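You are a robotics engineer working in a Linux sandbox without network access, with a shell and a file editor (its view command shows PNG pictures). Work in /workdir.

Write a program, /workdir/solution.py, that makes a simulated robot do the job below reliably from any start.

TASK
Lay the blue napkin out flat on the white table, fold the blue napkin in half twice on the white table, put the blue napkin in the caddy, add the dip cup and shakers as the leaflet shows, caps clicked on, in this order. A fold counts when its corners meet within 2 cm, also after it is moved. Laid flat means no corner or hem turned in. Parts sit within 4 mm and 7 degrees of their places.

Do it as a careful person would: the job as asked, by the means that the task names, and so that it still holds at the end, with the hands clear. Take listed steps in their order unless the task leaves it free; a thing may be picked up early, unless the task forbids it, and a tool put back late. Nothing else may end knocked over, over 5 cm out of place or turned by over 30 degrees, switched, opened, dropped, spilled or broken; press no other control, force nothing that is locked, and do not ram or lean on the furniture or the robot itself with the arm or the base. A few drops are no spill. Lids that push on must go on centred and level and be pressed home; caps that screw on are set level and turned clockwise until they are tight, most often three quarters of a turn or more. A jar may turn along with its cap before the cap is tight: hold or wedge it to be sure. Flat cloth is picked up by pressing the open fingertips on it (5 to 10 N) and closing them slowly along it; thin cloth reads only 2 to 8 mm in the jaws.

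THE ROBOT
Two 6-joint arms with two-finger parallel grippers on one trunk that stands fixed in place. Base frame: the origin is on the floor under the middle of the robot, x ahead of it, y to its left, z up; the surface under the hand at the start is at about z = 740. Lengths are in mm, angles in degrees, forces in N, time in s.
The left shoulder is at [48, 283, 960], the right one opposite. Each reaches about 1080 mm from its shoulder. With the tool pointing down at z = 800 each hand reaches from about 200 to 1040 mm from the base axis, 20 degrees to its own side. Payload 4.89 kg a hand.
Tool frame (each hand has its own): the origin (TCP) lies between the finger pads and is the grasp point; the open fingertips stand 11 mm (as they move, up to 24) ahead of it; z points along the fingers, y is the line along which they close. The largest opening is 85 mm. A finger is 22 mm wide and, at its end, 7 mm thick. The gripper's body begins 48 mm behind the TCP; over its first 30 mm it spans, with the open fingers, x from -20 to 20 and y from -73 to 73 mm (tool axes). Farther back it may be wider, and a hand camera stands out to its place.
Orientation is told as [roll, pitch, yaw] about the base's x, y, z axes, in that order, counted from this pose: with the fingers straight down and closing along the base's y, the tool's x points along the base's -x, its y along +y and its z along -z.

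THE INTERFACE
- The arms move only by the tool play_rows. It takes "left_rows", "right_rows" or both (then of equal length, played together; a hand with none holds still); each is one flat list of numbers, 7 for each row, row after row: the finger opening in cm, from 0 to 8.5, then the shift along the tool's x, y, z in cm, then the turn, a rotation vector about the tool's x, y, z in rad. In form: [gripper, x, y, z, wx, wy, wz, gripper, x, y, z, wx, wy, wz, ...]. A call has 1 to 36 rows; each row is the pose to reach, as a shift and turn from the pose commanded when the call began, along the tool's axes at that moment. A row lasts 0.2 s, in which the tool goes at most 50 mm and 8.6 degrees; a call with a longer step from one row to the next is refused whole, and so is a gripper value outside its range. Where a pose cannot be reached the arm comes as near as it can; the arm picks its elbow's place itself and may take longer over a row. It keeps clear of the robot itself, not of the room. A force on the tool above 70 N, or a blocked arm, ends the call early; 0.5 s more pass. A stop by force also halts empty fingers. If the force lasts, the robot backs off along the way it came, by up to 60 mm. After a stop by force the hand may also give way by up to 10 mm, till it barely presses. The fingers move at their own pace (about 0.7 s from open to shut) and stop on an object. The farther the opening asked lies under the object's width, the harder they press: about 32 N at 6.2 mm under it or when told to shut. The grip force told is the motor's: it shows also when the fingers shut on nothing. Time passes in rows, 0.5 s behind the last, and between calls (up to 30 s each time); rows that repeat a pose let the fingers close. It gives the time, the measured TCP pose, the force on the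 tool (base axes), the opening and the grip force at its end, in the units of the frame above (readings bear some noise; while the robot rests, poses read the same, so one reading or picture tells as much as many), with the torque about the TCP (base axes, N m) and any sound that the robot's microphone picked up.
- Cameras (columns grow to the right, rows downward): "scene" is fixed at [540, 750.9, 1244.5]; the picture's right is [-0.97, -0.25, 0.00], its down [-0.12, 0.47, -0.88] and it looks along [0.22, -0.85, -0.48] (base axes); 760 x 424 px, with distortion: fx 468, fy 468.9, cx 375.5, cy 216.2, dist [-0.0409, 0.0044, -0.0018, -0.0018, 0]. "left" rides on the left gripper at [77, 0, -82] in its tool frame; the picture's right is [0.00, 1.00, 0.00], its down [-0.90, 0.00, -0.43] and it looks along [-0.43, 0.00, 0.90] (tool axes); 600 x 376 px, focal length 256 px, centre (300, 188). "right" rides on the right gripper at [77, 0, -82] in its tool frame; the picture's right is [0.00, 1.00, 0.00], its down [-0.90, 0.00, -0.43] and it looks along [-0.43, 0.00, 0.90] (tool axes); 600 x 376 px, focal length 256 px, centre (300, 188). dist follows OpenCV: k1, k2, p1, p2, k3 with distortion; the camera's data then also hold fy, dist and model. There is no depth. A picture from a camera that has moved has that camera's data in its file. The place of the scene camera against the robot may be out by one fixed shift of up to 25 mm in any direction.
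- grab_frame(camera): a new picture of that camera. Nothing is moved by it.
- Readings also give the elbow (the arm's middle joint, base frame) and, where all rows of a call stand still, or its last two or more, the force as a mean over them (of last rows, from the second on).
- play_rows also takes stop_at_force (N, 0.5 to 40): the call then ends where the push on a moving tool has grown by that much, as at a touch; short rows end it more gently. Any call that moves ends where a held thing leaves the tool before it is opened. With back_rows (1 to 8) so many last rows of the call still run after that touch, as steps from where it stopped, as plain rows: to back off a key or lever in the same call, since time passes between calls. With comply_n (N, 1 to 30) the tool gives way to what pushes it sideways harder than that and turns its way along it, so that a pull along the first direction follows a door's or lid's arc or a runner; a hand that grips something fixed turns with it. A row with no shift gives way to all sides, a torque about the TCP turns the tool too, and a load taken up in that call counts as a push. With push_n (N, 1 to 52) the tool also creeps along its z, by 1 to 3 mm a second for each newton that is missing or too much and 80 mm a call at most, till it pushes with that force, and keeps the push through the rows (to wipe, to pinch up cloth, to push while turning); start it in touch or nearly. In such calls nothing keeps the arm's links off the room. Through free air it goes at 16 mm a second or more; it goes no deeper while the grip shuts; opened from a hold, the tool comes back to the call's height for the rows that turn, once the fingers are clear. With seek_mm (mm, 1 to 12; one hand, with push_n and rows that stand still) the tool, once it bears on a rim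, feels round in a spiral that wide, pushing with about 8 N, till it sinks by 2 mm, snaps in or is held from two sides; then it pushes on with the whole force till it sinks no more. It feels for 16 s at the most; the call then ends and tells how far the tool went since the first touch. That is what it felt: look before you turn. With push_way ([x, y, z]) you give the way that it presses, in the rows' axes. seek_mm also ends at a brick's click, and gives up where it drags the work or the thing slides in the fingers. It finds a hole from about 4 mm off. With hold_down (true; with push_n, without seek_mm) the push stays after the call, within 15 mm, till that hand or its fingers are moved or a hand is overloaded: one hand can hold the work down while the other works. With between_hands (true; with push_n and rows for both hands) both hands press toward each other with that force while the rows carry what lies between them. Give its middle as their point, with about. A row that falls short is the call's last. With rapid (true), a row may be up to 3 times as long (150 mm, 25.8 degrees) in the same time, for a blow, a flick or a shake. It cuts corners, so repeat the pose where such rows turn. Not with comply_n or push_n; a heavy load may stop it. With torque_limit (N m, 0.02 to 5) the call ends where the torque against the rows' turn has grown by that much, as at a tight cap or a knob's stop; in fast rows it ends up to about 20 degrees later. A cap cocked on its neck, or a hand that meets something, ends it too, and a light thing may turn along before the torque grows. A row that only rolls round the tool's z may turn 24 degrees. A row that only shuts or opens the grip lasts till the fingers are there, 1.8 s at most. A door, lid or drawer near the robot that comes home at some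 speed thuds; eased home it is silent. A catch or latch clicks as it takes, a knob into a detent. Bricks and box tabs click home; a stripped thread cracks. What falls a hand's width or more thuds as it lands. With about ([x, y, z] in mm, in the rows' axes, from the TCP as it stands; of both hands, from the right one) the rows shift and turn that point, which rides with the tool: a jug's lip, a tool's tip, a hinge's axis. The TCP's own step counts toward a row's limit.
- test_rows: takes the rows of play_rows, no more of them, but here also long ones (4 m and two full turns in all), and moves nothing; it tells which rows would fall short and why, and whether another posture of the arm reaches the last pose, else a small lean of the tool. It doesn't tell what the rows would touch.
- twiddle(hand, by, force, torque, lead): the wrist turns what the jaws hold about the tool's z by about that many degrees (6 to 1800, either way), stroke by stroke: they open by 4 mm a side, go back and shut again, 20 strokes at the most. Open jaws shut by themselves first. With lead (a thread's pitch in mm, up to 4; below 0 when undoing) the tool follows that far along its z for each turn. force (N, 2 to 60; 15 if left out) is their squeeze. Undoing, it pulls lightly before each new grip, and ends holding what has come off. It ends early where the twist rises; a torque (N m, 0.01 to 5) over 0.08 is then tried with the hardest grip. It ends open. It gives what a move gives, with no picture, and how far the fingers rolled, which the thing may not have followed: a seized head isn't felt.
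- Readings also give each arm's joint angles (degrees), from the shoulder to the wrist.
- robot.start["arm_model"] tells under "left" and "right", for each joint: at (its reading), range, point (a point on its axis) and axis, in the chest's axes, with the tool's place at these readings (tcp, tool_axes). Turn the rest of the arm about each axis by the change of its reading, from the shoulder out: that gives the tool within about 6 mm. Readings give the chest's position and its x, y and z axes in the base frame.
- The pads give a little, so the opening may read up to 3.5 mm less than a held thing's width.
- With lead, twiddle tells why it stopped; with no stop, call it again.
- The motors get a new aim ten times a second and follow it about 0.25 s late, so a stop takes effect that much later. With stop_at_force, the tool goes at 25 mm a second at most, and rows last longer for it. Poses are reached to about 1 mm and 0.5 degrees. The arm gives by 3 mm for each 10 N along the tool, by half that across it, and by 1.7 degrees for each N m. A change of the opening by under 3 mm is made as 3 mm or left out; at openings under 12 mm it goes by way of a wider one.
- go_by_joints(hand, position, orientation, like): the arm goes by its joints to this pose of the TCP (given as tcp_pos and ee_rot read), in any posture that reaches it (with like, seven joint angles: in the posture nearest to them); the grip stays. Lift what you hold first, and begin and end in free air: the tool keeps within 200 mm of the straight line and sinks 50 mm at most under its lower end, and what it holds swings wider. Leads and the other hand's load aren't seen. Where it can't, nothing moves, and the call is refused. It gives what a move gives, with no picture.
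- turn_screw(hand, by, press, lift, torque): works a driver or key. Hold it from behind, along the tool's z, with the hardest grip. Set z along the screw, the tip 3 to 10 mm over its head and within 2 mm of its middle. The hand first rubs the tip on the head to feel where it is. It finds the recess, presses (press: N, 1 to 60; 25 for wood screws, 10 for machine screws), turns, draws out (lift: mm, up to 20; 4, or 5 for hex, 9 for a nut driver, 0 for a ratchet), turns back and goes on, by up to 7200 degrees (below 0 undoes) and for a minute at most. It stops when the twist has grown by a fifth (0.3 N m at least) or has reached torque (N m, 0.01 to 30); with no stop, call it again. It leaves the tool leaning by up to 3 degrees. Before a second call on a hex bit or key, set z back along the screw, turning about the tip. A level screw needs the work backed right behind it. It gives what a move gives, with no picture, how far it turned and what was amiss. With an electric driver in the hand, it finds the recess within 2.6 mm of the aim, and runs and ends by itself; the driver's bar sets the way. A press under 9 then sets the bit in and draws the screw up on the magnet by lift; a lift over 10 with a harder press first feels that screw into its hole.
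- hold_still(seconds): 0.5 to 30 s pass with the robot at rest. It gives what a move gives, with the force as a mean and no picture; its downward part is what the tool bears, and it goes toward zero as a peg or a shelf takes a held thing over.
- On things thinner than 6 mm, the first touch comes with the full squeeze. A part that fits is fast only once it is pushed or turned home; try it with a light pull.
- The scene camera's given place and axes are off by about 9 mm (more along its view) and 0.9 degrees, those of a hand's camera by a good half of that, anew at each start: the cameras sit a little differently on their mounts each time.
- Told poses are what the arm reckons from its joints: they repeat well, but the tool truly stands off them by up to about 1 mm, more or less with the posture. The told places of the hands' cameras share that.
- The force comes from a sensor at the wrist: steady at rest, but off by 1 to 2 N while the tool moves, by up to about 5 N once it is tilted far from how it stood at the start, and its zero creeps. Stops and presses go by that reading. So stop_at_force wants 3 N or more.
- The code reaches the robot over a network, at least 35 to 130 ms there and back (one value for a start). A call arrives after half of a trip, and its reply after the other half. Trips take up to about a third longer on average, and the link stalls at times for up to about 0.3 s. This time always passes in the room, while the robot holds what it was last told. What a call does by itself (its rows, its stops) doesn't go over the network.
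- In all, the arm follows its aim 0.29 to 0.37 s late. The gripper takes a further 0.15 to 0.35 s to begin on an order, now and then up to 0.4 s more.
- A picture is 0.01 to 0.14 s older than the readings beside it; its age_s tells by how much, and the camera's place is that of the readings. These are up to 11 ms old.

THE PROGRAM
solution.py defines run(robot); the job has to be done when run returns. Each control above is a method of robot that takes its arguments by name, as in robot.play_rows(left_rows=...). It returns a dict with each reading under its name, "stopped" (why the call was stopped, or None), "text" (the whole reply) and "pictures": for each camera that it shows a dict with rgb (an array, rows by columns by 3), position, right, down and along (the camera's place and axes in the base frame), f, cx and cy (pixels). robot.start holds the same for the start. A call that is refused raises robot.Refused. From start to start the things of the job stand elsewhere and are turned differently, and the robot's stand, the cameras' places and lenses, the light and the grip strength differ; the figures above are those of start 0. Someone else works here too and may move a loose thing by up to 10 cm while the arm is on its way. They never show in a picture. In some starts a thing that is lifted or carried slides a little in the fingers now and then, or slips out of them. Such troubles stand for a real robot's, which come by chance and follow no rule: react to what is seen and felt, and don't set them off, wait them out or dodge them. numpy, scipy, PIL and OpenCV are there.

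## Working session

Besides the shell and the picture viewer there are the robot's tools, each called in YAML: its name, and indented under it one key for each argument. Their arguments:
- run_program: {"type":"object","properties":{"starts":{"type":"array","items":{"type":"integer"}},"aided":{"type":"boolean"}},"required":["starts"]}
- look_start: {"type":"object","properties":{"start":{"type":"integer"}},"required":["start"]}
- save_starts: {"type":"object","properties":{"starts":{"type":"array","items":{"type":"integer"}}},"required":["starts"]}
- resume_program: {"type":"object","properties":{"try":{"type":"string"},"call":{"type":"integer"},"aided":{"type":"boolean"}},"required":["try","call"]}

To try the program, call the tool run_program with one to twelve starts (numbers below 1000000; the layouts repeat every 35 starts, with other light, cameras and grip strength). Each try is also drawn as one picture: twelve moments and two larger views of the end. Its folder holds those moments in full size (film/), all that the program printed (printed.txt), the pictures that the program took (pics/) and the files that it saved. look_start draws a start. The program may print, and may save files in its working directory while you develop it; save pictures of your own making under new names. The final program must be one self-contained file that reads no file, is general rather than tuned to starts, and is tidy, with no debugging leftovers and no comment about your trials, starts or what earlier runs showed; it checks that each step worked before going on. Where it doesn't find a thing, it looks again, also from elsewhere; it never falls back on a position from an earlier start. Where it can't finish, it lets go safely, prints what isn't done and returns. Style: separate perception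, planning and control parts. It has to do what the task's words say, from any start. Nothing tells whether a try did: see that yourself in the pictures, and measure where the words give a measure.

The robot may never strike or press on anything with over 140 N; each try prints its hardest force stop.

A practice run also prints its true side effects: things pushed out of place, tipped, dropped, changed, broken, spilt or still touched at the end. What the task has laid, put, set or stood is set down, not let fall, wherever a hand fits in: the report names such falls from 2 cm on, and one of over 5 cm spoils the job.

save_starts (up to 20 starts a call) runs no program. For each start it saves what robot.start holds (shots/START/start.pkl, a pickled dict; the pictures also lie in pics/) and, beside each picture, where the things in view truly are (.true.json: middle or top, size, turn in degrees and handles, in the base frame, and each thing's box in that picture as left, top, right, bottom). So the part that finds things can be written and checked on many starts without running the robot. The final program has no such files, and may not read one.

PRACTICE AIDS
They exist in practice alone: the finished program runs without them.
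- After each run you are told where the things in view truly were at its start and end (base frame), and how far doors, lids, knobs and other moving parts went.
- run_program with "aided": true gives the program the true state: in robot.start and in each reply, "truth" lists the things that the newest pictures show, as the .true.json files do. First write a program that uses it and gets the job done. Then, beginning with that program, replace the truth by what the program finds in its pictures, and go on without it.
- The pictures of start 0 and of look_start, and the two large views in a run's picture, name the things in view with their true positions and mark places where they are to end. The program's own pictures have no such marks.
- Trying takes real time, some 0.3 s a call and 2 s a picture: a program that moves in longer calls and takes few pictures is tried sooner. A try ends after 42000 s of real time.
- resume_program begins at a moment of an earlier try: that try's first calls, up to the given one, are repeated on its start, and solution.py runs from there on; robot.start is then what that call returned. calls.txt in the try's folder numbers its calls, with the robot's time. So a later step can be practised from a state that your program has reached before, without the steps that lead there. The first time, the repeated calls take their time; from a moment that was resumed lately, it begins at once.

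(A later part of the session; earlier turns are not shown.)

```bash
cd /workdir; cat src/d_control.py | sed -n 1,420p
```

```text
# --------------------------------------------------------------------------------------
# Control
# --------------------------------------------------------------------------------------

def wavering(track):
    """Rows that stand quite still would each wait for the fingers, so they waver a little."""
    return [pose.but(xy=pose.xy + 0.02 * (row % 2)) for row, pose in enumerate(track)]


class Arms:
    """Moves the hands through poses given in the base frame."""

    def __init__(self, robot):
        self.robot = robot
        self.readings = dict(robot.start)
        self.opening = {hand: OPEN for hand in HANDS}
        self.snaps_heard = 0

    def pose(self, hand):
        position = vec(*self.readings[hand + "_tcp_pos"])
        rotation = Rotation.from_euler("xyz", self.readings[hand + "_ee_rot"], degrees=True)
        up = rotation.apply([0, 0, 1])
        tilt = unit(left_of(up[:2])) * np.degrees(np.arctan2(norm(up[:2]), up[2]))
        ahead = turn([*-tilt, 0]) @ rotation.apply([1, 0, 0])
        lowest = -180 - 30 * SIDE[hand]
        yaw = lowest + (bearing(ahead) - lowest) % 360
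        return Pose(position[:2], position[2], yaw, self.opening[hand], tilt)

    def width(self, hand):
        return self.readings[hand + "_grip_width"]

    def upward_force(self, hand):
        return self.readings[hand + "_wrist_force"][2]

    @staticmethod
    def rows(start, poses):
        axes, numbers = start.axes(), []
        for pose in poses:
            numbers += [np.clip(pose.opening, 0, OPEN) / 10,
                        *(pose.position() - start.position()) @ axes / 10,
                        *Rotation.from_matrix(axes.T @ pose.axes()).as_rotvec()]
        return [float(number) for number in numbers]

    def can_reach(self, poses):
        rows = {hand + "_rows": self.rows(self.pose(hand), [pose]) for hand, pose in poses.items()}
        try:
            return "every row is in reach" in self.robot.test_rows(**rows)["text"]
        except self.robot.Refused:
            return False

    def play(self, tracks, **options):
        """Play one pose per row and hand. Returns the last reply."""
        starts = {hand: self.pose(hand) for hand in tracks}
        for first in range(0, len(next(iter(tracks.values()))), 36):
            chunks = {hand: track[first:first + 36] for hand, track in tracks.items()}
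            rows = {hand + "_rows": self.rows(starts[hand], chunks[hand]) for hand in tracks}
            try:
                reply = self.robot.play_rows(**rows, **options)
            except self.robot.Refused as refusal:
                raise Setback(f"a move was refused ({refusal})")
            self.readings.update(reply)
            self.snaps_heard += "snap" in reply["text"]
            starts = {hand: chunk[-1] for hand, chunk in chunks.items()}
            self.opening.update({hand: pose.opening for hand, pose in starts.items()})
            if reply["stopped"]:
                break
        return reply

    def move(self, ways, step=45.0, **options):
        """Go through waypoints, the hands in step. Returns whether a touch ended the move."""
        tracks = {hand: [] for hand in ways}
        before = np.array([self.pose(hand).numbers() for hand in ways])
        for poses in zip(*ways.values()):
            after = np.array([made_reachable(h, p).numbers() for h, p in zip(ways, poses)])
            change = after - before
            turning = abs(change[:, 3]) + norm(change[:, 5:])
            count = int(max((norm(change[:, :3]) / step).max(), (turning / 8).max())) + 1
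            for numbers in np.linspace(before, after, count + 1)[1:]:
                for track, row in zip(tracks.values(), numbers):
                    track.append(Pose.from_numbers(row))
            before = after
        stopped = self.play(tracks, **options)["stopped"]
        if stopped and "as much as was asked" in stopped:
            return True
        if stopped:
            raise Setback(stopped)
        if any(norm(self.pose(h).position() - t[-1].position()) > 25 for h, t in tracks.items()):
            raise Setback("a hand fell short of its way")
        return False

    def go(self, hand, *way, **options):
        return self.move({hand: way}, **options)

    def go_exactly(self, hand, pose):
        for _ in range(3):
            if norm(self.pose(hand).position() - pose.position()) > 0.5:
                self.go(hand, pose)

    def travel(self, goals):
        """Go to the goals above everything that stands on the table."""
        ways = {}
        for hand, goal in goals.items():
            here = self.pose(hand)
            ways[hand] = [pose.but(z=max(pose.z, TRAVEL_Z)) for pose in (here, goal)] + [goal]
        self.move(ways)

    def rest(self, *hands):
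        goals = {h: REST[h] for h in hands or HANDS
                 if norm(self.pose(h).position() - REST[h].position()) > 20}
        if goals:
            self.travel(goals)

    def set_opening(self, hands, opening):
        self.play({hand: [self.pose(hand).but(opening=opening)] * 3 for hand in hands})

    def push(self, hand, force, **options):
        """Press along the fingers on the spot."""
        self.play({hand: [self.pose(hand)] * 6}, push_n=force, **options)


class Scene:
    """What is known of the table and the things on it, and the looks that keep it current."""

    def __init__(self, arms):
        self.arms = arms
        self.mounts = {hand: np.zeros(6) for hand in HANDS}
        self.caddy = self.table = self.napkin = None
        self.parts = []
        self.seated = []

    def look(self, hand, pose=None):
        if pose:
            self.arms.travel({hand: pose})
        picture = self.arms.robot.grab_frame(camera=hand)["pictures"][hand]
        return View(hand, picture, self.mounts[hand])

    def search_caddy(self):
        self.arms.rest("left")
        for y in (-340, -220, -460, -80):
            view = self.look("right", viewing_pose(vec(690, y), 420, 5))
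            caddy = find_caddy(view)
            fit = caddy and fit_caddy([view], caddy, self.mounts, ["right"])
            if fit:
                return fit[0], view
        raise GiveUp("the caddy was not found")

    def calibrate(self):
        """Find the caddy and the table's front, and each camera's true place on its hand."""
        for _ in range(3):
            caddy, first = self.search_caddy()
            middle = caddy.middle
            near = [first] + [self.look("right", viewing_pose(middle, *how))
                              for how in ((330, 8, 70), (290, 35, 0), (330, 8, -70), (360, 0, -125))]
            self.arms.rest("right")
            far = [self.look("left", Pose(middle + (dx, dy), z, yaw)) for dx, dy, z, yaw in
                   ((-220, 170, 980, -35), (-90, 220, 1000, -115), (-90, 190, 900, -70))]
            fit = fit_caddy(near + far, caddy, self.mounts, HANDS)
            if fit:
                self.caddy, self.mounts = fit
                near_side = self.caddy.middle[0] - CADDY_HALF[0]
                front = find_table_edge(near, (near_side - 200, middle[1] - 250),
                                        (near_side - 22, middle[1] + 250), 0)
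                if front:
                    self.table = Table(front, None, self.caddy.middle[1] + CADDY_HALF[1] + 250)
                    return
        raise GiveUp("the caddy and the table's edge could not be measured")

    def see_caddy(self):
        """Measure the caddy's place anew from close by. Returns the view."""
        for _ in range(3):
            view = self.look("right", viewing_pose(self.caddy.to_base((50, 0)), 270, 12))
            fit = fit_caddy([view], self.caddy, self.mounts)
            if fit and norm(fit[0].middle - self.caddy.middle) < 25:
                self.caddy = fit[0]
                return view
            self.caddy = self.search_caddy()[0]
        raise Setback("the caddy could not be measured")

    def napkin_area(self, y):
        return Area((self.table.front - 8, y - 420), (self.table.front + 540, y + 420))

    def see_napkin(self, z=TABLE_Z + 2):
        """Look at the napkin where it was last known, then along the whole table."""
        table = self.table
        places = [self.napkin.middle[1]] if self.napkin else []
        places += [table.work_y, table.work_y + 300, self.caddy.middle[1]]
        while places:
            y = places.pop(0)
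            hand = nearer_hand(vec(0, y))
            self.arms.rest(OTHER[hand])
            views = [self.look(hand, viewing_pose(vec(table.front + depth, y), 340, slant))
                     for depth, slant in ((100, 5), (290, 0))]
            self.napkin = find_napkin(views, self.napkin_area(y), z)
            if self.napkin and abs(self.napkin.middle[1] - y) > 130 and len(places) < 6:
                places = [self.napkin.middle[1]] + [y] * (len(places) + 1)
            elif self.napkin:
                self.arms.rest(hand)
                return self.napkin
        raise GiveUp("the napkin was not found on the table")

    def scan(self, hand, ys, nudge):
        self.arms.rest(OTHER[hand])
        depths = (130, 240, 350)
        return [self.look(hand, Pose(vec(self.table.front + depth, y) + nudge, 915))
                for k, y in enumerate(ys) for depth in (depths[::-1] if k % 2 else depths)]

    def see_parts(self, everywhere=True):
        """Find the parts that aren't seated yet. Returns whether all of them were found."""
        table = self.table
        wanted = list(KINDS)
        for part in self.seated:
            wanted.remove(part.kind)
        sweeps = [("left", (150, 430), (0, 0)), ("left", (290, -10), (-45, 0))]
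        if everywhere:
            sweeps += [("right", (-170, -480), (-45, 0)), ("left", (520, 220), (40, 0))]
        views = []
        for hand, asides, nudge in sweeps:
            views += self.scan(hand, table.work_y + vec(*asides), vec(*nudge))
            if table.left_end is None:
                table.left_end = find_table_edge(views, table.spot(20, 400), table.spot(450, 800), 1)
            ys = [view.position[1] for view in views]
            top = min(max(ys) + 250, table.left_end or np.inf)
            area = Area((table.front, min(ys) - 220), (table.front + 520, top))
            bare = ~table.is_by_leaflet(area.cells)
            if self.napkin:
                bare &= self.napkin.distance(area.cells) > 0
            found = find_parts(views, area, bare, wanted)
            if len(found) == len(wanted) and table.left_end:
                break
        if table.left_end is None:
            raise GiveUp("the table's left end was not found")
        self.parts = self.seated + found
        return len(found) == len(wanted)


class PartHandling:
    """Picks up, carries, sets down and seats the cup, the shakers and the caps."""

    def __init__(self, arms, scene):
        self.arms, self.scene = arms, scene

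    def holding_pose(self, part, xy, foot, yaw, opening=ON_PART):
        return Pose(xy, foot + GRIP_HEIGHT[part.kind], yaw, opening)

    def pick(self, hand, part, yaw):
        arms = self.arms
        arms.rest(OTHER[hand])
        for back in (0, 25):
            above = Pose(part.xy - back * heading(yaw), max(part.top + 62, 860), yaw)
            xy = pinpoint(self.scene.look(hand, above), part, 14)
            if xy is not None:
                break
        else:
            raise Setback(f"the {part.kind} is no longer where it was seen")
        part.xy = xy
        grip = self.holding_pose(part, xy, part.foot, yaw, AROUND_PART)
        arms.go(hand, grip.but(z=max(part.top, TABLE_Z + 70) + FINGERTIP + 10))
        if arms.go(hand, grip, stop_at_force=8):
            raise Setback(f"the fingers met something beside the {part.kind}")
        arms.go_exactly(hand, grip)
        arms.set_opening([hand], ON_PART)
        self.check_hold(hand, part)

    def check_hold(self, hand, part):
        if not 36 < self.arms.width(hand) < 42.5:
            raise Setback(f"the {part.kind} is not in the fingers")

    def carry(self, hand, part, goal, yaw, foot):
        points, heights = plan_carry(self.scene, part, hand, goal, yaw)
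        heights = np.append(heights[:-3], np.maximum(heights[-3:], foot))
        way = [self.holding_pose(part, xy, z, yaw) for xy, z in zip(points, heights)]
        above = self.holding_pose(part, goal, foot, yaw)
        self.arms.go(hand, *way, above, step=30)
        self.check_hold(hand, part)
        return above

    def let_go(self, hand):
        self.arms.set_opening([hand], AROUND_PART - 4)
        here = self.arms.pose(hand)
        self.arms.go(hand, here.but(z=max(here.z + 30, TRAVEL_Z)))

    def shift(self, hand, part, plan_spot):
        """Stand the part elsewhere on the table."""
        yaw = plan_grip_yaw(self.scene, part)
        if yaw is None:
            raise Setback(f"there is no room to grip the {part.kind}")
        goal = plan_spot(self.scene, part, yaw)
        self.pick(hand, part, yaw)
        self.set_down(hand, part, goal, yaw)

    def set_down(self, hand, part, goal, yaw):
        above = self.carry(hand, part, goal, yaw, TABLE_Z + 13)
        self.arms.go(hand, above.raised(-15), stop_at_force=4)
        self.let_go(hand)
        part.xy, part.foot = goal, TABLE_Z

    def bring_near(self, part):
        """Stand the part in the table's middle, unless the right hand can take it where it is."""
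        roomy = finger_room(self.scene, part, part.xy, SEATING_YAW) > 8
        if not (roomy and can_pick("right", part.xy)):
            self.shift("left" if can_pick("left", part.xy) else "right", part, plan_relay)

    def insert(self, part, xy, rim, seat):
        """Lower the part past the rim on to its seat, feeling for the way in if it catches."""
        arms = self.arms
        self.pick("right", part, SEATING_YAW)
        above = self.carry("right", part, xy, SEATING_YAW, rim + 9)
        arms.go_exactly("right", above)

        def gap():
            return arms.pose("right").z - GRIP_HEIGHT[part.kind] - seat

        if arms.go("right", above.raised(seat - rim - 14), stop_at_force=4) and gap() > 3.5:
            arms.push("right", 10, seek_mm=5)
        part.xy = xy
        if not -4 < gap() < 0.6 * (rim - seat):
            arms.go("right", arms.pose("right").but(z=above.z))
            self.set_down("right", part, plan_relay(self.scene, part, SEATING_YAW), SEATING_YAW)
            raise Setback(f"the {part.kind} did not go in")
        self.let_go("right")
        part.foot = seat

    def see_at(self, kind, xy, foot):
        """The exact place of such a part, if it sits at this spot and height."""
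        for back in (0, 30):
            above = Pose(xy - back * heading(SEATING_YAW), foot + HEIGHT[kind] + 70, SEATING_YAW)
            seen = pinpoint(self.scene.look("right", above), Part(kind, xy, foot), 8)
            if seen is not None and norm(seen - xy) < 4:
                return seen
        return None

    def press_cap(self, xy):
        """Press the cap home with the shut fingertips."""
        above = Pose(xy, CAP_FOOT + HEIGHT[CAP] + FINGERTIP + 14, SEATING_YAW, 0)
        self.arms.go("right", *[above.raised(20)] * 4, above)
        self.arms.go("right", above.raised(-20), stop_at_force=5)
        self.arms.push("right", 52)
        self.arms.play({"right": [self.arms.pose("right").raised(up) for up in (20, 40, 60)]})

    def recover(self):
        """After a setback: set down what a hand still holds, and lift the hands clear."""
        for hand in HANDS:
            here = self.arms.pose(hand)
            if here.opening <= ON_PART < self.arms.width(hand) - 2:
                self.arms.go(hand, here.but(z=TABLE_Z + FINGERTIP), stop_at_force=4)
            if here.z < TRAVEL_Z - 5:
                self.let_go(hand)


class ClothHandling:
    """Pinches, spreads, folds and carries the napkin."""

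    def __init__(self, arms, scene):
        self.arms, self.scene = arms, scene
        self.pinched_in_vain = []

    def holds(self, hand):
        return self.arms.opening[hand] == 0 and self.arms.width(hand) > 0.4

    def touch_down(self, poses, force):
        """Go to the poses, then sink until every hand presses on the cloth."""
        arms = self.arms
        arms.travel({hand: pose.raised(60) for hand, pose in poses.items()})
        arms.move({hand: [pose.raised(10), pose] for hand, pose in poses.items()})
        for _ in range(10):
            arms.play({hand: wavering([arms.pose(hand)] * 5) for hand in poses}, push_n=force)
            if all(arms.upward_force(hand) > 0.75 * force for hand in poses):
                return
        raise Setback("the fingers did not come to rest on the cloth")

    def pinch(self, pinches, force=7):
        arms = self.arms
        self.touch_down({hand: pinch.pose for hand, pinch in pinches.items()}, force)
        sliding = any(norm(vec(*pinch.slide)) for pinch in pinches.values())
        stages = [(share, 0) for share in (0.25, 0.5, 0.75, 1, 1, 1) if sliding]
        stages += [(1, shut) for shut in np.minimum(np.arange(1, 12) / 9, 1)]
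        tracks = {}
        for hand, pinch in pinches.items():
            here = arms.pose(hand)
            tracks[hand] = wavering([
                here.but(xy=here.xy + slid * vec(*pinch.slide) + shut * vec(*pinch.shift),
                         opening=pinch.pose.opening * (1 - shut)) for slid, shut in stages])
        arms.play(tracks, push_n=force)
        missed = [hand for hand in pinches if not self.holds(hand)]
        if missed:
            self.pinched_in_vain += [pinches[hand].pose.xy for hand in missed]
            raise Setback(f"the {missed[0]} hand pinched no cloth")
        arms.move({hand: [arms.pose(hand).raised(12)] for hand in pinches})

    def let_go(self, hands, opening=PINCH_WIDTH):
        self.arms.set_opening(hands, opening)
        self.arms.move({hand: [self.arms.pose(hand).raised(90)] for hand in hands})

    def follow(self, hand, way, yaw=0.0, **options):
        """Carry the cloth through (xy, z) points."""
        self.arms.go(hand, *[Pose(xy, z, yaw, 0) for xy, z in way], **options)

    def sweep(self, way, span, yaws, **options):
        """Carry the cloth, the hands `span` apart, through (middle, z, skew, lean) points."""
        self.arms.move({hand: [Pose(xy + SIDE[hand] * span / 2 * heading(90 + skew), z,
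                                    yaws[hand] + skew, 0, (0.0, lean)) for xy, z, skew, lean in way]
                        for hand in HANDS}, **options)

    def span(self):
        return self.arms.pose("left").xy - self.arms.pose("right").xy

    def lift_and_square(self, clear, height, turn_with_cloth=True):
        """Lift straight to `clear`, then bring the hands side by side. Returns their yaws."""
        here = {hand: self.arms.pose(hand) for hand in HANDS}
        middle, span = (here["left"].xy + here["right"].xy) / 2, self.span()
        askew = bearing(span) - 90
        yaws = {hand: here[hand].yaw - askew if turn_with_cloth else 0.0 for hand in HANDS}
        goal = self.scene.table.spot(60)
        ways = {hand: [here[hand].but(z=clear)] for hand in HANDS}
        for share, hand in itertools.product((0.25, 0.5, 0.75, 1), HANDS):
            xy = (middle + share * (goal - middle)
                  + SIDE[hand] * norm(span) / 2 * heading(90 + askew * (1 - share)))
            ways[hand].append(Pose(xy, clear + np.sqrt(share) * (height - clear),
                                   here[hand].yaw + share * (yaws[hand] - here[hand].yaw), 0,
                                   (1 - share) * here[hand].tilt))
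```

```bash
cd /workdir; cat src/d_control.py | sed -n 420,570p; cat src/e_job.py
```

```text
                                   (1 - share) * here[hand].tilt))
        self.arms.move(ways, step=40)
        return yaws

    def draw_on_to_table(self, span, yaws, depth):
        """Let the cloth hang in front of the table, then draw it flat over the table's edge."""
        table = self.scene.table
        way = [(-64, 1070), (-64, 900), (-4, 810), (96, 790), (depth - 15, 775), (depth, 769)]
        self.sweep([(table.spot(x), z, 0, 0) for x, z in way], span, yaws, step=38)
        self.let_go(HANDS, 26)

    def pull_taut(self, yaws, most):
        """Move the hands apart until the cloth between them pulls. Returns their distance."""
        left, right = (self.arms.pose(hand) for hand in HANDS)
        if norm(self.span()) < most - 6:
            self.sweep([((left.xy + right.xy) / 2, left.z, 0, 0)], most, yaws, stop_at_force=3)
        return norm(self.span())

    def lay_by_hem(self, pinches):
        self.pinch(pinches)
        yaws = self.lift_and_square(900, 1105)
        span = self.pull_taut(yaws, NAPKIN_SIDE - 2 * HEM_INSET)
        self.draw_on_to_table(span - 2, yaws, NAPKIN_MARGIN + NAPKIN_SIDE - 24)

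    def wipe(self, wipes):
        """Press lightly on the cloth with each hand, from its first pose to its last."""
        arms = self.arms
        self.touch_down({hand: start for hand, (start, _) in wipes.items()}, 4)
        tracks = {}
        for hand, (start, end) in wipes.items():
            here, change = arms.pose(hand).numbers(), end.numbers() - start.numbers()
            tracks[hand] = wavering([Pose.from_numbers(here + share * change)
                                     for share in np.minimum(np.arange(1, 14) / 10, 1)])
        arms.play(tracks, push_n=4)
        arms.move({hand: [arms.pose(hand).raised(60)] for hand in wipes})

    def pinch_sharp_tip(self, hand):
        napkin = self.scene.napkin
        merit = 8 * napkin.sharpness() - napkin.outline @ vec(0.3, 0.2 * SIDE[hand])
        pinch = plan_tip_pinch(self.scene, hand, merit, self.pinched_in_vain[-2:])
        if pinch is None:
            return False
        self.pinch({hand: pinch})
        return True

    def heap_in_middle(self, hand):
        """Lift the held cloth off whatever it lies on and lower it in the middle of the table."""
        table, here = self.scene.table, self.arms.pose(hand)
        middle = table.spot(170, -60)
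        self.follow(hand, [(here.xy, max(here.z, 950)), ((here.xy + middle) / 2, 1180),
                           (middle, 1180), (middle, 950), (middle + (0, 60), 790)])
        self.let_go([hand])
        self.scene.napkin = None

    def pinch_top_layer(self, hand):
        pinch = plan_top_pinch(self.scene, hand, self.pinched_in_vain[-2:])
        if pinch:
            self.pinch({hand: pinch})
        return pinch is not None

    def bring_to_middle(self, unfolding=False):
        """Heap the napkin in the table's middle. Held by its top layer, a folded one falls open."""
        first = nearer_hand(self.scene.napkin.middle - (0, self.scene.table.work_y - 100))
        grips = (self.pinch_sharp_tip, self.pinch_top_layer)
        for grip, hand in itertools.product(grips[::-1] if unfolding else grips, (first, OTHER[first])):
            if grip(hand):
                return self.heap_in_middle(hand)
        raise GiveUp("the napkin lies out of the hands' reach")

    def drag_out(self):
        """Let the napkin hang from the left hand, then drag it out. Returns where it is held."""
        scene, table = self.scene, self.scene.table
        self.follow("left", [(scene.napkin.middle, 950), (table.spot(216, 100), 1205),
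                             (table.spot(156, -200), 1205), (table.spot(156), 990),
                             (table.spot(156, 160), 820), (table.spot(156, 240), 785)])
        views = [scene.look("right", viewing_pose(table.spot(depth, -70), 330, slant))
                 for depth, slant in ((110, 5), (250, 12))]
        scene.napkin = find_napkin(views, scene.napkin_area(table.work_y))
        if not (scene.napkin and self.holds("left")):
            raise Setback("the napkin was lost while it was dragged out")
        return self.arms.pose("left").xy

    def pinch_best(self, hand, merit):
        pinch = plan_tip_pinch(self.scene, hand, merit)
        if pinch is None:
            raise Setback("no corner of the napkin can be got at")
        self.pinch({hand: pinch})

    def shake_out(self):
        """Drag the napkin out by a corner, take a side corner too, and lay it."""
        arms, scene = self.arms, self.scene
        if not self.pinch_sharp_tip("left"):
            return self.bring_to_middle()
        held = self.drag_out()
        reach = norm(scene.napkin.outline - held)
        if reach.max() < NAPKIN_SIDE - 15:
            # So short a trail isn't held by a corner, but its end, which hung lowest, is one.
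            self.let_go(["left"])
            arms.rest("right")
            self.pinch_best("left", reach + 4 * scene.napkin.sharpness())
            held = self.drag_out()
        self.pinch_best("right", side_corner_merit(scene.napkin, held))
        yaws = self.lift_and_square(900, 1090, turn_with_cloth=False)
        self.draw_on_to_table(self.pull_taut(yaws, 450) - 4, yaws, NAPKIN_SIDE - 15)

    def fold(self, pinches, depth, skew, lean):
        """Lift the napkin by a crease's ends, so that it hangs doubled, and draw it on to the table."""
        self.pinch(pinches, V.get('force', 7) if depth < 230 else 7)
        yaws = self.lift_and_square(945, 945)
        way = [(-44, 945, 0), (-54, 850, 0), (-4, 810, 0), (76, 795, 0), (depth - 40, 780, 0.8), (depth, 772, 1)]
        self.sweep([(self.scene.table.spot(x), z, share * skew, share * lean) for x, z, share in way],
                   norm(self.span()) + 1, yaws, step=35)
        self.let_go(HANDS, 32)

    def fold_first(self):
        skew = 10 * SIDE[crease_hand(self.scene.table)]
        self.fold(plan_first_fold(self.scene.napkin), 235, skew, V["tilt1"])

    def fold_second(self):
        self.fold(plan_second_fold(self.scene.napkin, crease_hand(self.scene.table)), 210, 0, V["tilt2"])

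    def lay_in_tray(self):
        """Take the folded napkin by its last crease and draw it over the caddy's near wall."""
        caddy = self.scene.caddy
        self.pinch({"right": plan_scoop(self.scene.napkin)}, force=8)
        here = self.arms.pose("right")
        lift = [(here.xy - (back, 0), here.z + up) for back, up in ((0, 40), (60, 120), (140, 180))]
        lay = [(caddy.to_base((x, 0)), z) for x, z in
               ((-189, 950), (-199, 860), (-149, 815), (-69, 800), (1, 785), (38, 775))]
        self.follow("right", lift + lay, 90 + caddy.angle, step=30)
        self.let_go(["right"], 26)

    def recover(self):
        """After a setback: put down the cloth that is still held, and lift the hands clear."""
        arms = self.arms
        aloft = [hand for hand in HANDS if self.holds(hand) and arms.pose(hand).z > PINCH_Z + 25]
        for hand in HANDS:
            if hand not in aloft[:1] and arms.pose(hand).opening < OPEN:
                self.let_go([hand])
                arms.rest(hand)
        if aloft:
            self.heap_in_middle(aloft[0])
        arms.rest()


# --------------------------------------------------------------------------------------
# The job
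# --------------------------------------------------------------------------------------

ROUNDS = 16


class Job:
    def __init__(self, robot):
        self.arms = Arms(robot)
        self.scene = Scene(self.arms)
        self.cloth = ClothHandling(self.arms, self.scene)
        self.parts = PartHandling(self.arms, self.scene)
        self.hem_lays = 0
        self.to_do = ["the napkin folded in the caddy"] + [f"the {kind} seated" for kind in WELLS]
        self.to_do += [f"the cap on the {kind}" for kind in (SALT, PEPPER)]

    def persist(self, step, handling, tries):
        """Repeat a step until it reports success, putting things down after each setback."""
        for _ in range(tries):
            try:
                if step():
                    return
            except Setback as setback:
                print(f"trying again: {setback}")
                self.make_safe(handling)
        raise GiveUp(f"{tries} tries were not enough for {self.to_do[0]}")

    @staticmethod
    def make_safe(handling):
        for _ in range(3):
            try:
                return handling.recover()
            except Setback as setback:
                print(f"while letting go: {setback}")

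    def clear_work_area(self):
        """Stand aside the parts that the napkin would sweep. True once a look finds none."""
        scene = self.scene
        scene.see_napkin()
        all_found = scene.see_parts(everywhere=False)
        moved = False
        while True:
            in_the_way = [part for part in scene.parts if scene.table.is_in_the_way(part)]
            free = [part for part in in_the_way if plan_grip_yaw(scene, part) is not None]
            if not free:
                break
            part = max(free, key=lambda p: p.xy[1])
            if not can_pick("left", part.xy):
                self.parts.shift("right", part, plan_relay)
            self.parts.shift("left", part, plan_parking)
            moved = True
        covering = scene.napkin.middle[1] > scene.table.work_y + 100
        if covering and (in_the_way or not all_found) and not moved:
            self.persist(self.uncover_parts, self.cloth, 4)
            return False
        return not moved

    def uncover_parts(self):
        self.scene.see_napkin()
        self.cloth.bring_to_middle()
        return True

    def smooth_hems(self):
        """Stroke out the hems of an open napkin where they curl. True if it then lies flat."""
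        scene, strokes, covers = self.scene, Counter(), []
        while scene.napkin.is_open():
            covers.append(scene.napkin.cover)
            marks = scene.napkin.hem_marks()
            wipes = plan_smoothing(scene, marks, strokes)
            gaining = len(covers) <= 4 or max(covers[-4:]) > max(covers[:-4]) + 0.004
            dragged_off = abs(scene.napkin.middle[1] - scene.table.work_y) > 65
            if not (wipes and gaining) or dragged_off:
                return max(mark.short for mark in marks) < 9 and covers[-1] > 0.965
            self.cloth.wipe(wipes)
            scene.see_napkin()
        return False

    def lay_flat(self):
        """One round of spreading. True if the napkin lies flat and ready for folding."""
        scene = self.scene
        if scene.see_napkin().ahead[0] > 0.95 and self.smooth_hems():
            pinches = plan_first_fold(scene.napkin)
            if all(can_pinch(scene, hand, pinch.pose) for hand, pinch in pinches.items()):
                return True
        for pinches in plan_hem_pinches(scene)[:6] if self.hem_lays < 4 else ():
            if self.arms.can_reach({hand: pinch.pose for hand, pinch in pinches.items()}):
                self.hem_lays += 1
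                self.cloth.lay_by_hem(pinches)
                return False
        self.hem_lays = 0
        self.cloth.shake_out()
        return False

    def fold_and_stow(self):
        scene, cloth, half = self.scene, self.cloth, NAPKIN_SIDE / 2
        self.persist(self.lay_flat, cloth, ROUNDS)
        crease_side = cloth.fold_first()
        if not scene.see_napkin().fills_rectangle(NAPKIN_SIDE, half, 14):
            raise Setback("the first fold's corners do not meet")
        cloth.fold_second(crease_side)
        if not scene.see_napkin(TABLE_Z + 6).fills_rectangle(half, half, 16):
            raise Setback("the second fold's corners do not meet")
        self.arms.rest("left")
        scene.see_caddy()
        cloth.lay_in_tray(crease_side)
        scene.napkin = None
        napkin = find_napkin([scene.look("right", viewing_pose(scene.caddy.to_base(TRAY_MIDDLE), 330, 5))],
                             scene.napkin_area(scene.caddy.middle[1]), TRAY_FLOOR + 6)
        if not napkin or abs(scene.caddy.to_local(napkin.outline) - TRAY_MIDDLE).max() > TRAY_HALF + 2:
            raise Setback("the napkin is not inside the tray")
        if not napkin.fills_rectangle(half, half, 18):
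            raise Setback("the folds have come apart")
        return True

    def loose_part(self, kind):
        """A part of this kind that stands on the table with room to grip it."""
        scene = self.scene
        for look_again in (False, True):
            if look_again:
                scene.see_parts()
            loose = [part for part in scene.parts if part.kind == kind and part not in scene.seated]
            if loose:
                part = min(loose, key=lambda p: (plan_grip_yaw(scene, p) is None, p.xy[1]))
                return part
        raise Setback(f"the {kind} was not found")

    def place(self, kind, well, rim, seat):
        """Set a part of this kind on its seat in or over the well, and see that it sits there."""
        scene = self.scene
        part = self.loose_part(kind)
        try:
            self.parts.bring_near(part)
            scene.see_caddy()
            self.parts.insert(part, scene.caddy.to_base(well), rim, seat)
            scene.see_caddy()
            part.xy = self.parts.see_at(kind, scene.caddy.to_base(well), seat)
            if part.xy is None:
                raise Setback(f"the {kind} is not seen in its place")
        except Setback:
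            scene.parts = [p for p in scene.parts if p.kind != kind or p in scene.seated]
            raise
        scene.seated.append(part)
        return True

    def click_on(self, well, snaps_before):
        """Press the cap over this well home, unless it has snapped already."""
        if self.arms.snaps_heard == snaps_before:
            self.scene.see_caddy()
            cap = self.parts.see_at(CAP, self.scene.caddy.to_base(well), CAP_FOOT)
            if cap is None:
                raise Setback("the cap is not seen on its shaker")
            self.parts.press_cap(cap)
        return self.arms.snaps_heard > snaps_before

    def finish(self, step, handling, tries):
        self.persist(step, handling, tries)
        print("done:", self.to_do.pop(0))

    def carry_out(self):
        self.arms.rest()
        self.scene.calibrate()
        self.persist(self.clear_work_area, self.parts, 8)
        self.finish(self.fold_and_stow, self.cloth, 5)
        self.scene.see_parts()
        for kind, well in WELLS.items():
            self.finish(lambda: self.place(kind, well, CADDY_TOP, WELL_FLOOR), self.parts, 5)
        for kind in (SALT, PEPPER):
            snaps, neck = self.arms.snaps_heard, WELL_FLOOR + HEIGHT[kind]
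            self.persist(lambda: self.place(CAP, WELLS[kind], neck, CAP_FOOT), self.parts, 5)
            self.finish(lambda: self.click_on(WELLS[kind], snaps), self.parts, 3)
        self.arms.rest()


def run(robot):
    job = Job(robot)
    try:
        job.carry_out()
    except (GiveUp, Setback) as reason:
        job.make_safe(job.parts)
        job.make_safe(job.cloth)
        print(f"stopped: {reason}. Not done: {', '.join(job.to_do) or 'withdrawing the hands'}")
```

```bash
cd /workdir; cat dev/j6.py; echo ------; cat dev/j3.py; echo -----; cat dev/v5.py; echo -----; cat dev/wrap.py; cat dev/res.sh dev/show.sh
```

```text
def _K(): return np.array(_S['truth']['blue napkin'][0]['own_corners']).astype(int)
def shot(job,name,c):
    p=job.arms.robot.grab_frame(camera=c)['pictures'][c]['rgb'][:,:,::-1]
    cv2.imwrite('x_%s.jpg'%name,cv2.resize(p,(600,376)))
    r=job.arms.readings; K=_K(); log(name,r['right_grip_width'],r['right_finger_force'],r['right_tcp_pos'],K.tolist(),'gap %.0f'%norm(K[:,None]-K[None]).max())
def custom(robot):
    job=resumed(robot); s=job.scene; c=job.cloth; arms=job.arms; table=s.table; h='right'
    n=s.see_napkin(746)
    a=bearing(n.ahead); start=Pose(n.middle,PINCH_Z-4,a+90,80); mid=start.but(xy=table.spot(135),yaw=-90.0); end=mid.but(xy=table.spot(n.size[0]/2-PAR['over']))
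    c.touch_down({h:start},PAR['f'])
    for p,q,k in((start,mid,30),(mid,end,8)):
        here=arms.pose(h).numbers(); ch=q.numbers()-p.numbers()
        arms.play({h:wavering([Pose.from_numbers(here+x*ch) for x in np.minimum(np.arange(1,k+3)/k,1)])},push_n=PAR['f']); shot(job,'a%d'%k,h)
    arms.go(h,arms.pose(h).raised(60))
    shot(job,'b',h)
    t=PAR['tilt']; tip=vec(table.front-PAR['gap'],table.work_y); fw,dn=np.sin(np.radians(t)),np.cos(np.radians(t))
    grip=Pose(tip-(24*fw,0),TABLE_Z+PAR['z']+24*dn,-90.0,60,(0.0,-t))
    back=grip.but(xy=grip.xy-(60*fw,0),z=grip.z+60*dn)
    log(arms.can_reach({h:grip}))
    arms.go(h,back.raised(70),back); arms.go(h,grip,stop_at_force=6); shot(job,'c',h)
    arms.play({h:wavering([grip.but(opening=60*(1-x)) for x in np.minimum(np.arange(1,9)/6,1)])}); shot(job,'d',h)
    g=grip.but(opening=0)
    arms.go(h,g.but(z=g.z+60,xy=g.xy+(15,0)),g.but(z=900,xy=g.xy+(50,0),tilt=(0,-15)),Pose(g.xy+(40,0),950,-90.0,0),step=30); shot(job,'e','scene')
    caddy=s.caddy
    lay = [(caddy.to_base((x, 0)), z) for x, z in ((-189, 950), (-199, 860), (-149, 815), (-69, 800), (1, 785), (38, 775))]
    c.follow(h,lay,-90+caddy.angle,step=30); shot(job,'f',h)
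    c.let_go([h],26)
    n=find_napkin([s.look("right", viewing_pose(s.caddy.to_base(TRAY_MIDDLE), 330, 5))],s.napkin_area(s.caddy.middle[1]), TRAY_FLOOR + 6); shot(job,'g',h)
------
def shot(job,name,cams):
    for c in cams:
        p=job.arms.robot.grab_frame(camera=c)['pictures'][c]; cv2.imwrite('x_%s_%s.jpg'%(name,c),p['rgb'][:,:,::-1])
    log(name,[job.arms.width(h) for h in HANDS],_nt())
def custom(robot):
    job=resumed(robot); s=job.scene; c=job.cloth; arms=job.arms
    n=s.see_napkin(744); far=crease_hand(s.table); near=OTHER[far]
    V.update(PAR); P=plan_second_fold(n,far)
    c.pinch(P,V['force']); shot(job,'1',[near])
    for k,z in enumerate((800,830,880,945)):
        arms.move({h:[arms.pose(h).but(z=z)] for h in P}); shot(job,str(k+2),[near])
    yaws=c.lift_and_square(945,945); shot(job,'6',[near])
    depth=210; way = [(-44, 945, 0), (-54, 850, 0), (-4, 810, 0), (76, 795, 0), (depth - 40, 780, 0.8), (depth, 772, 1)]
    c.sweep([(s.table.spot(x), z, 0,0) for x, z, share in way],norm(c.span()) + 1, yaws, step=35); shot(job,'7',[near])
    c.let_go(HANDS,32); s.see_napkin(746)
    f=sorted(x for x in _os.listdir('.') if x.startswith('nap_'))[-1]; cv2.imwrite('x_z.jpg',cv2.imread(f)[64:440])
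-----
import json as _js
CYCLES=3
def _K():
    t=_S['truth'].get('blue napkin'); return t and t[0]['own_corners']
def _meas(n): return dict(K=_K(),call=_S['n'],cover=round(n.cover,3),size=n.size.round(1).tolist(),mid=n.middle.round(1).tolist(),ahead=n.ahead.tolist(),top=_S['truth']['blue napkin'][0]['top_z'])
def choose(rng):
    p=lambda *o:o[rng.integers(len(o))]
    return dict(b1=0,tilt1=p(0,25),d2=0,tilt2=p(0,25),pinch2=p((4,14),(8,20),(0,16)),lean=6,force=p(7,11))
def print(*a): log('>>',*a)
def peek(job,R,name):
    p=job.arms.robot.grab_frame(camera='scene')['pictures']['scene']; R.setdefault('peek',{})[name]=_K()
def lay_in_tray(job,R):
    self=job.cloth; caddy = self.scene.caddy
    self.pinch({"right": plan_scoop(self.scene.napkin)}, force=8); peek(job,R,'pinch')
    here = self.arms.pose("right")
    lift = [(here.xy - (back, 0), here.z + up) for back, up in ((0, 40), (60, 120), (140, 180))]
    lay = [(caddy.to_base((x, 0)), z) for x, z in ((-189, 950), (-199, 860), (-149, 815), (-69, 800), (1, 785), (38, 775))]
    self.follow("right", lift + lay[:1], 90 + caddy.angle, step=30); peek(job,R,'hang')
    self.follow("right", lay[1:], 90 + caddy.angle, step=30); peek(job,R,'laid')
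    self.let_go(["right"], 26)
def custom(robot):
    job=Job(robot); s=job.scene; c=job.cloth; rng=np.random.default_rng(_S['key'])
    job.arms.rest(); s.calibrate(); job.persist(job.clear_work_area,job.parts,8)
    for k in range(CYCLES):
        V.update(choose(rng)); R=dict(V=dict(V)); job.hem_lays=0; n0=_S['clock']
        try:
            if k: job.persist(lambda:(s.see_napkin(),c.bring_to_middle(True),True)[2],c,4)
            job.persist(job.lay_flat,c,10); R['flat']=_meas(s.napkin); R['side']=SIDE[crease_hand(s.table)]; R['tflat']=_S['clock']-n0
            c.fold_first(); R['F1']=_meas(s.see_napkin(744))
            c.fold_second(); R['F2']=_meas(s.see_napkin(746))
            if s.napkin.cover<.27:
                job.arms.rest('left'); s.see_caddy(); lay_in_tray(job,R)
                s.napkin=find_napkin([s.look("right", viewing_pose(s.caddy.to_base(TRAY_MIDDLE), 330, 5))],s.napkin_area(s.caddy.middle[1]), TRAY_FLOOR + 6)
                R['T']=_meas(s.napkin); R['caddy']=s.caddy.middle.tolist()
        except (Setback,GiveUp) as e:
            log('>> CYCLE',e); R['err']=str(e)[:60]; job.make_safe(c)
        open('cycles.jsonl','a').write(_js.dumps(R)+'\n')
-----


# ---- dev logging
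import time as _t, traceback as _tb, builtins as _b, os as _os
_T0=_t.time(); _S={'clock':0,'n':0,'truth':{}, 'pic':0}
_f=open('log.txt','a')
np.set_printoptions(precision=1,suppress=True,linewidth=250)
def log(*a):
    _b.print('[%d c%d %ds]'%(_S['clock'],_S['n'],_t.time()-_T0),*a,file=_f); _f.flush()
def print(*a):
    _b.print(*a); log('>>',*a)
def _nt():
    t=_S['truth'].get('blue napkin')
    if not t: return ''
    K=np.array(t[0]['own_corners']); D=norm(K[:,None]-K[None])
    return 'TRUE open %.2f top %d K %s near %s max %.0f'%(t[0]['lies_open'],t[0]['top_z'],K.astype(int).tolist(),np.sort(D,1)[:,1].round().astype(int).tolist(),D.max())
class _R:
    def __init__(s,r): s.r=r; s.start=r.start; s.Refused=r.Refused
    def __getattr__(s,k):
        f=getattr(s.r,k)
        def g(**kw):
            rep=f(**kw); _S['n']+=1; _S['clock']=rep.get('clock',_S['clock']) or _S['clock']
            T={}
            for t in rep.get('truth') or []:
                if 'centre' in t: T.setdefault(t['name'],[]).append(t)
            _S['truth'].update(T)
            if k=='grab_frame': _S['pic']+=1
            for l in rep['text'].split('\n'):
                if not l.startswith(('left_','right_','chest','clock','left joints','right joints','truth','every row')) and 'hardest press' not in l and 'stops so far' not in l and k!='grab_frame' and 'as much as was asked' not in l and l.strip(): log('   note:',k,l[:200])
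            return rep
        return g
def _trace(cls,name,after=None):
    f=getattr(cls,name)
    def g(self,*a,**k):
        r=f(self,*a,**k)
        log(name,*(after(self,r,*a,**k) if after else ()))
        return r
    setattr(cls,name,g)
def _err(kind,xy):
    T=_S['truth'].get(kind)
    if not T or xy is None: return ''
    t=min(T,key=lambda t:norm(np.array(t['centre'][:2])-xy)); return 'err%s z%d tilt%s'%(xy-t['centre'][:2],t['centre'][2],t['tilt'])
_fn=find_napkin
def find_napkin(views,area,*a):
    n=_fn(views,area,*a)
    if n is not None:
        log('napkin',n.middle,'size',n.size,'ang %.0f'%np.degrees(np.arcsin(n.ahead[1])),'sides',n.sides(),'cover %.3f'%(n.cover),_nt())
        P,W=map(np.array,zip(*(v.from_above(area,*(a or (742,))) for v in views)))
        im=np.take_along_axis(P,W.argmax(0)[None,:,:,None],0)[0].clip(0,255).astype(np.uint8)[:,:,::-1].copy()
        for p in (n.outline[::6]-area.low).astype(int): im[p[0],p[1]]=(0,255,255)
        c=int(np.clip(n.middle[1]-area.low[1]-260,0,im.shape[1]-520))
        cv2.imwrite('nap_%03d.jpg'%_S['n'],im[:440,c:c+520][::-1,::-1])
    return n
_pp=pinpoint
def pinpoint(view,part,within):
    r=_pp(view,part,within); log('pinpoint',part.kind,r,_err(part.kind,r)); return r
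_trace(Scene,'calibrate',lambda s,r:(s.caddy,s.table,s.mounts))
_trace(Scene,'see_caddy',lambda s,r:(s.caddy.middle,round(s.caddy.angle,2)))
_trace(Scene,'see_parts',lambda s,r,**k:(r,s.table.left_end,[(p.kind[:3],*p.xy.astype(int).tolist()) for p in s.parts]))
_trace(ClothHandling,'pinch',lambda s,r,p,*a,**k:[(h,s.arms.pose(h).xy,round(q.pose.yaw),s.arms.width(h)) for h,q in p.items()])
for _n in('lay_by_hem','shake_out','fold_first','fold_second','lay_in_tray','heap_in_middle','recover'): _trace(ClothHandling,_n)
_trace(ClothHandling,'wipe',lambda s,r,w:[(h,a.xy,b.xy,round(a.yaw)) for h,(a,b) in w.items()])
_hm=Napkin.hem_marks
def _hm2(s):
    M=_hm(s); g=np.array([m.short for m in M]).round().astype(int); log('   marks far',g[:6],'near',g[6:12],'left',g[12:16],'right',g[16:20],'corners',g[20:]); return M
Napkin.hem_marks=_hm2
_trace(ClothHandling,'pull_taut',lambda s,r,*a:(round(r),))
_trace(PartHandling,'set_down',lambda s,r,h,p,g,y:(h,p.kind,g,y,_err(p.kind,g)))
_trace(PartHandling,'insert',lambda s,r,p,xy,*a:(p.kind,_err(p.kind,xy)))
_trace(PartHandling,'press_cap',lambda s,r,xy:(s.arms.snaps_heard,_err(CAP,xy)))
_run=run
def run(robot):
    _S['key']=int(round(robot.start['left_tcp_pos'][0]*10))
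    if 'variant' in globals(): variant(_S['key'])
    try: (globals().get('custom') or _run)(_R(robot))
    except Exception:
        log(_tb.format_exc()); _b.print('EXC')
    log('END',_nt())
#!/bin/bash
# usage: res.sh run_folder experiment.py : builds a solution that resumes with that run's calibration
cd /workdir
python3 - "$1" > /tmp/state.py <<'P'
import sys,re
L=open('runs/'+sys.argv[1]+'/log.txt').read().split('\n')
l=[l for l in L if 'calibrate' in l][0].split('calibrate ')[1].replace('np.float64','').replace('array','np.array')
c,rest=l.split(' Table('); t,m=rest.split(' {',1)
le=[l for l in L if 'see_parts' in l][0].split()[5]
print('''
def resumed(robot):
    job=Job(robot); s=job.scene; s.caddy=%s; s.table=Table(%s; s.mounts={%s; s.table.left_end=%s
    for h in HANDS:
        w=robot.start[h+'_grip_width']; job.arms.opening[h]=min(w,OPEN) if robot.start[h+'_finger_force']<5 else (0 if w<20 else ON_PART)
    return job
'''%(c,t,m,le))
P
dev/build.sh /tmp/state.py "${@:2}"
#!/bin/bash
cd /workdir; r=$(ls -d runs/0* | tail -1); cut -c1-220 $r/log.txt | sed 's/sides.*cover/cover/; s/array//g; s/TRUE open//'; python3 dev/mont.py dev/a.jpg ${1:-4} ${2:-0.62} $r/x_*.jpg
```

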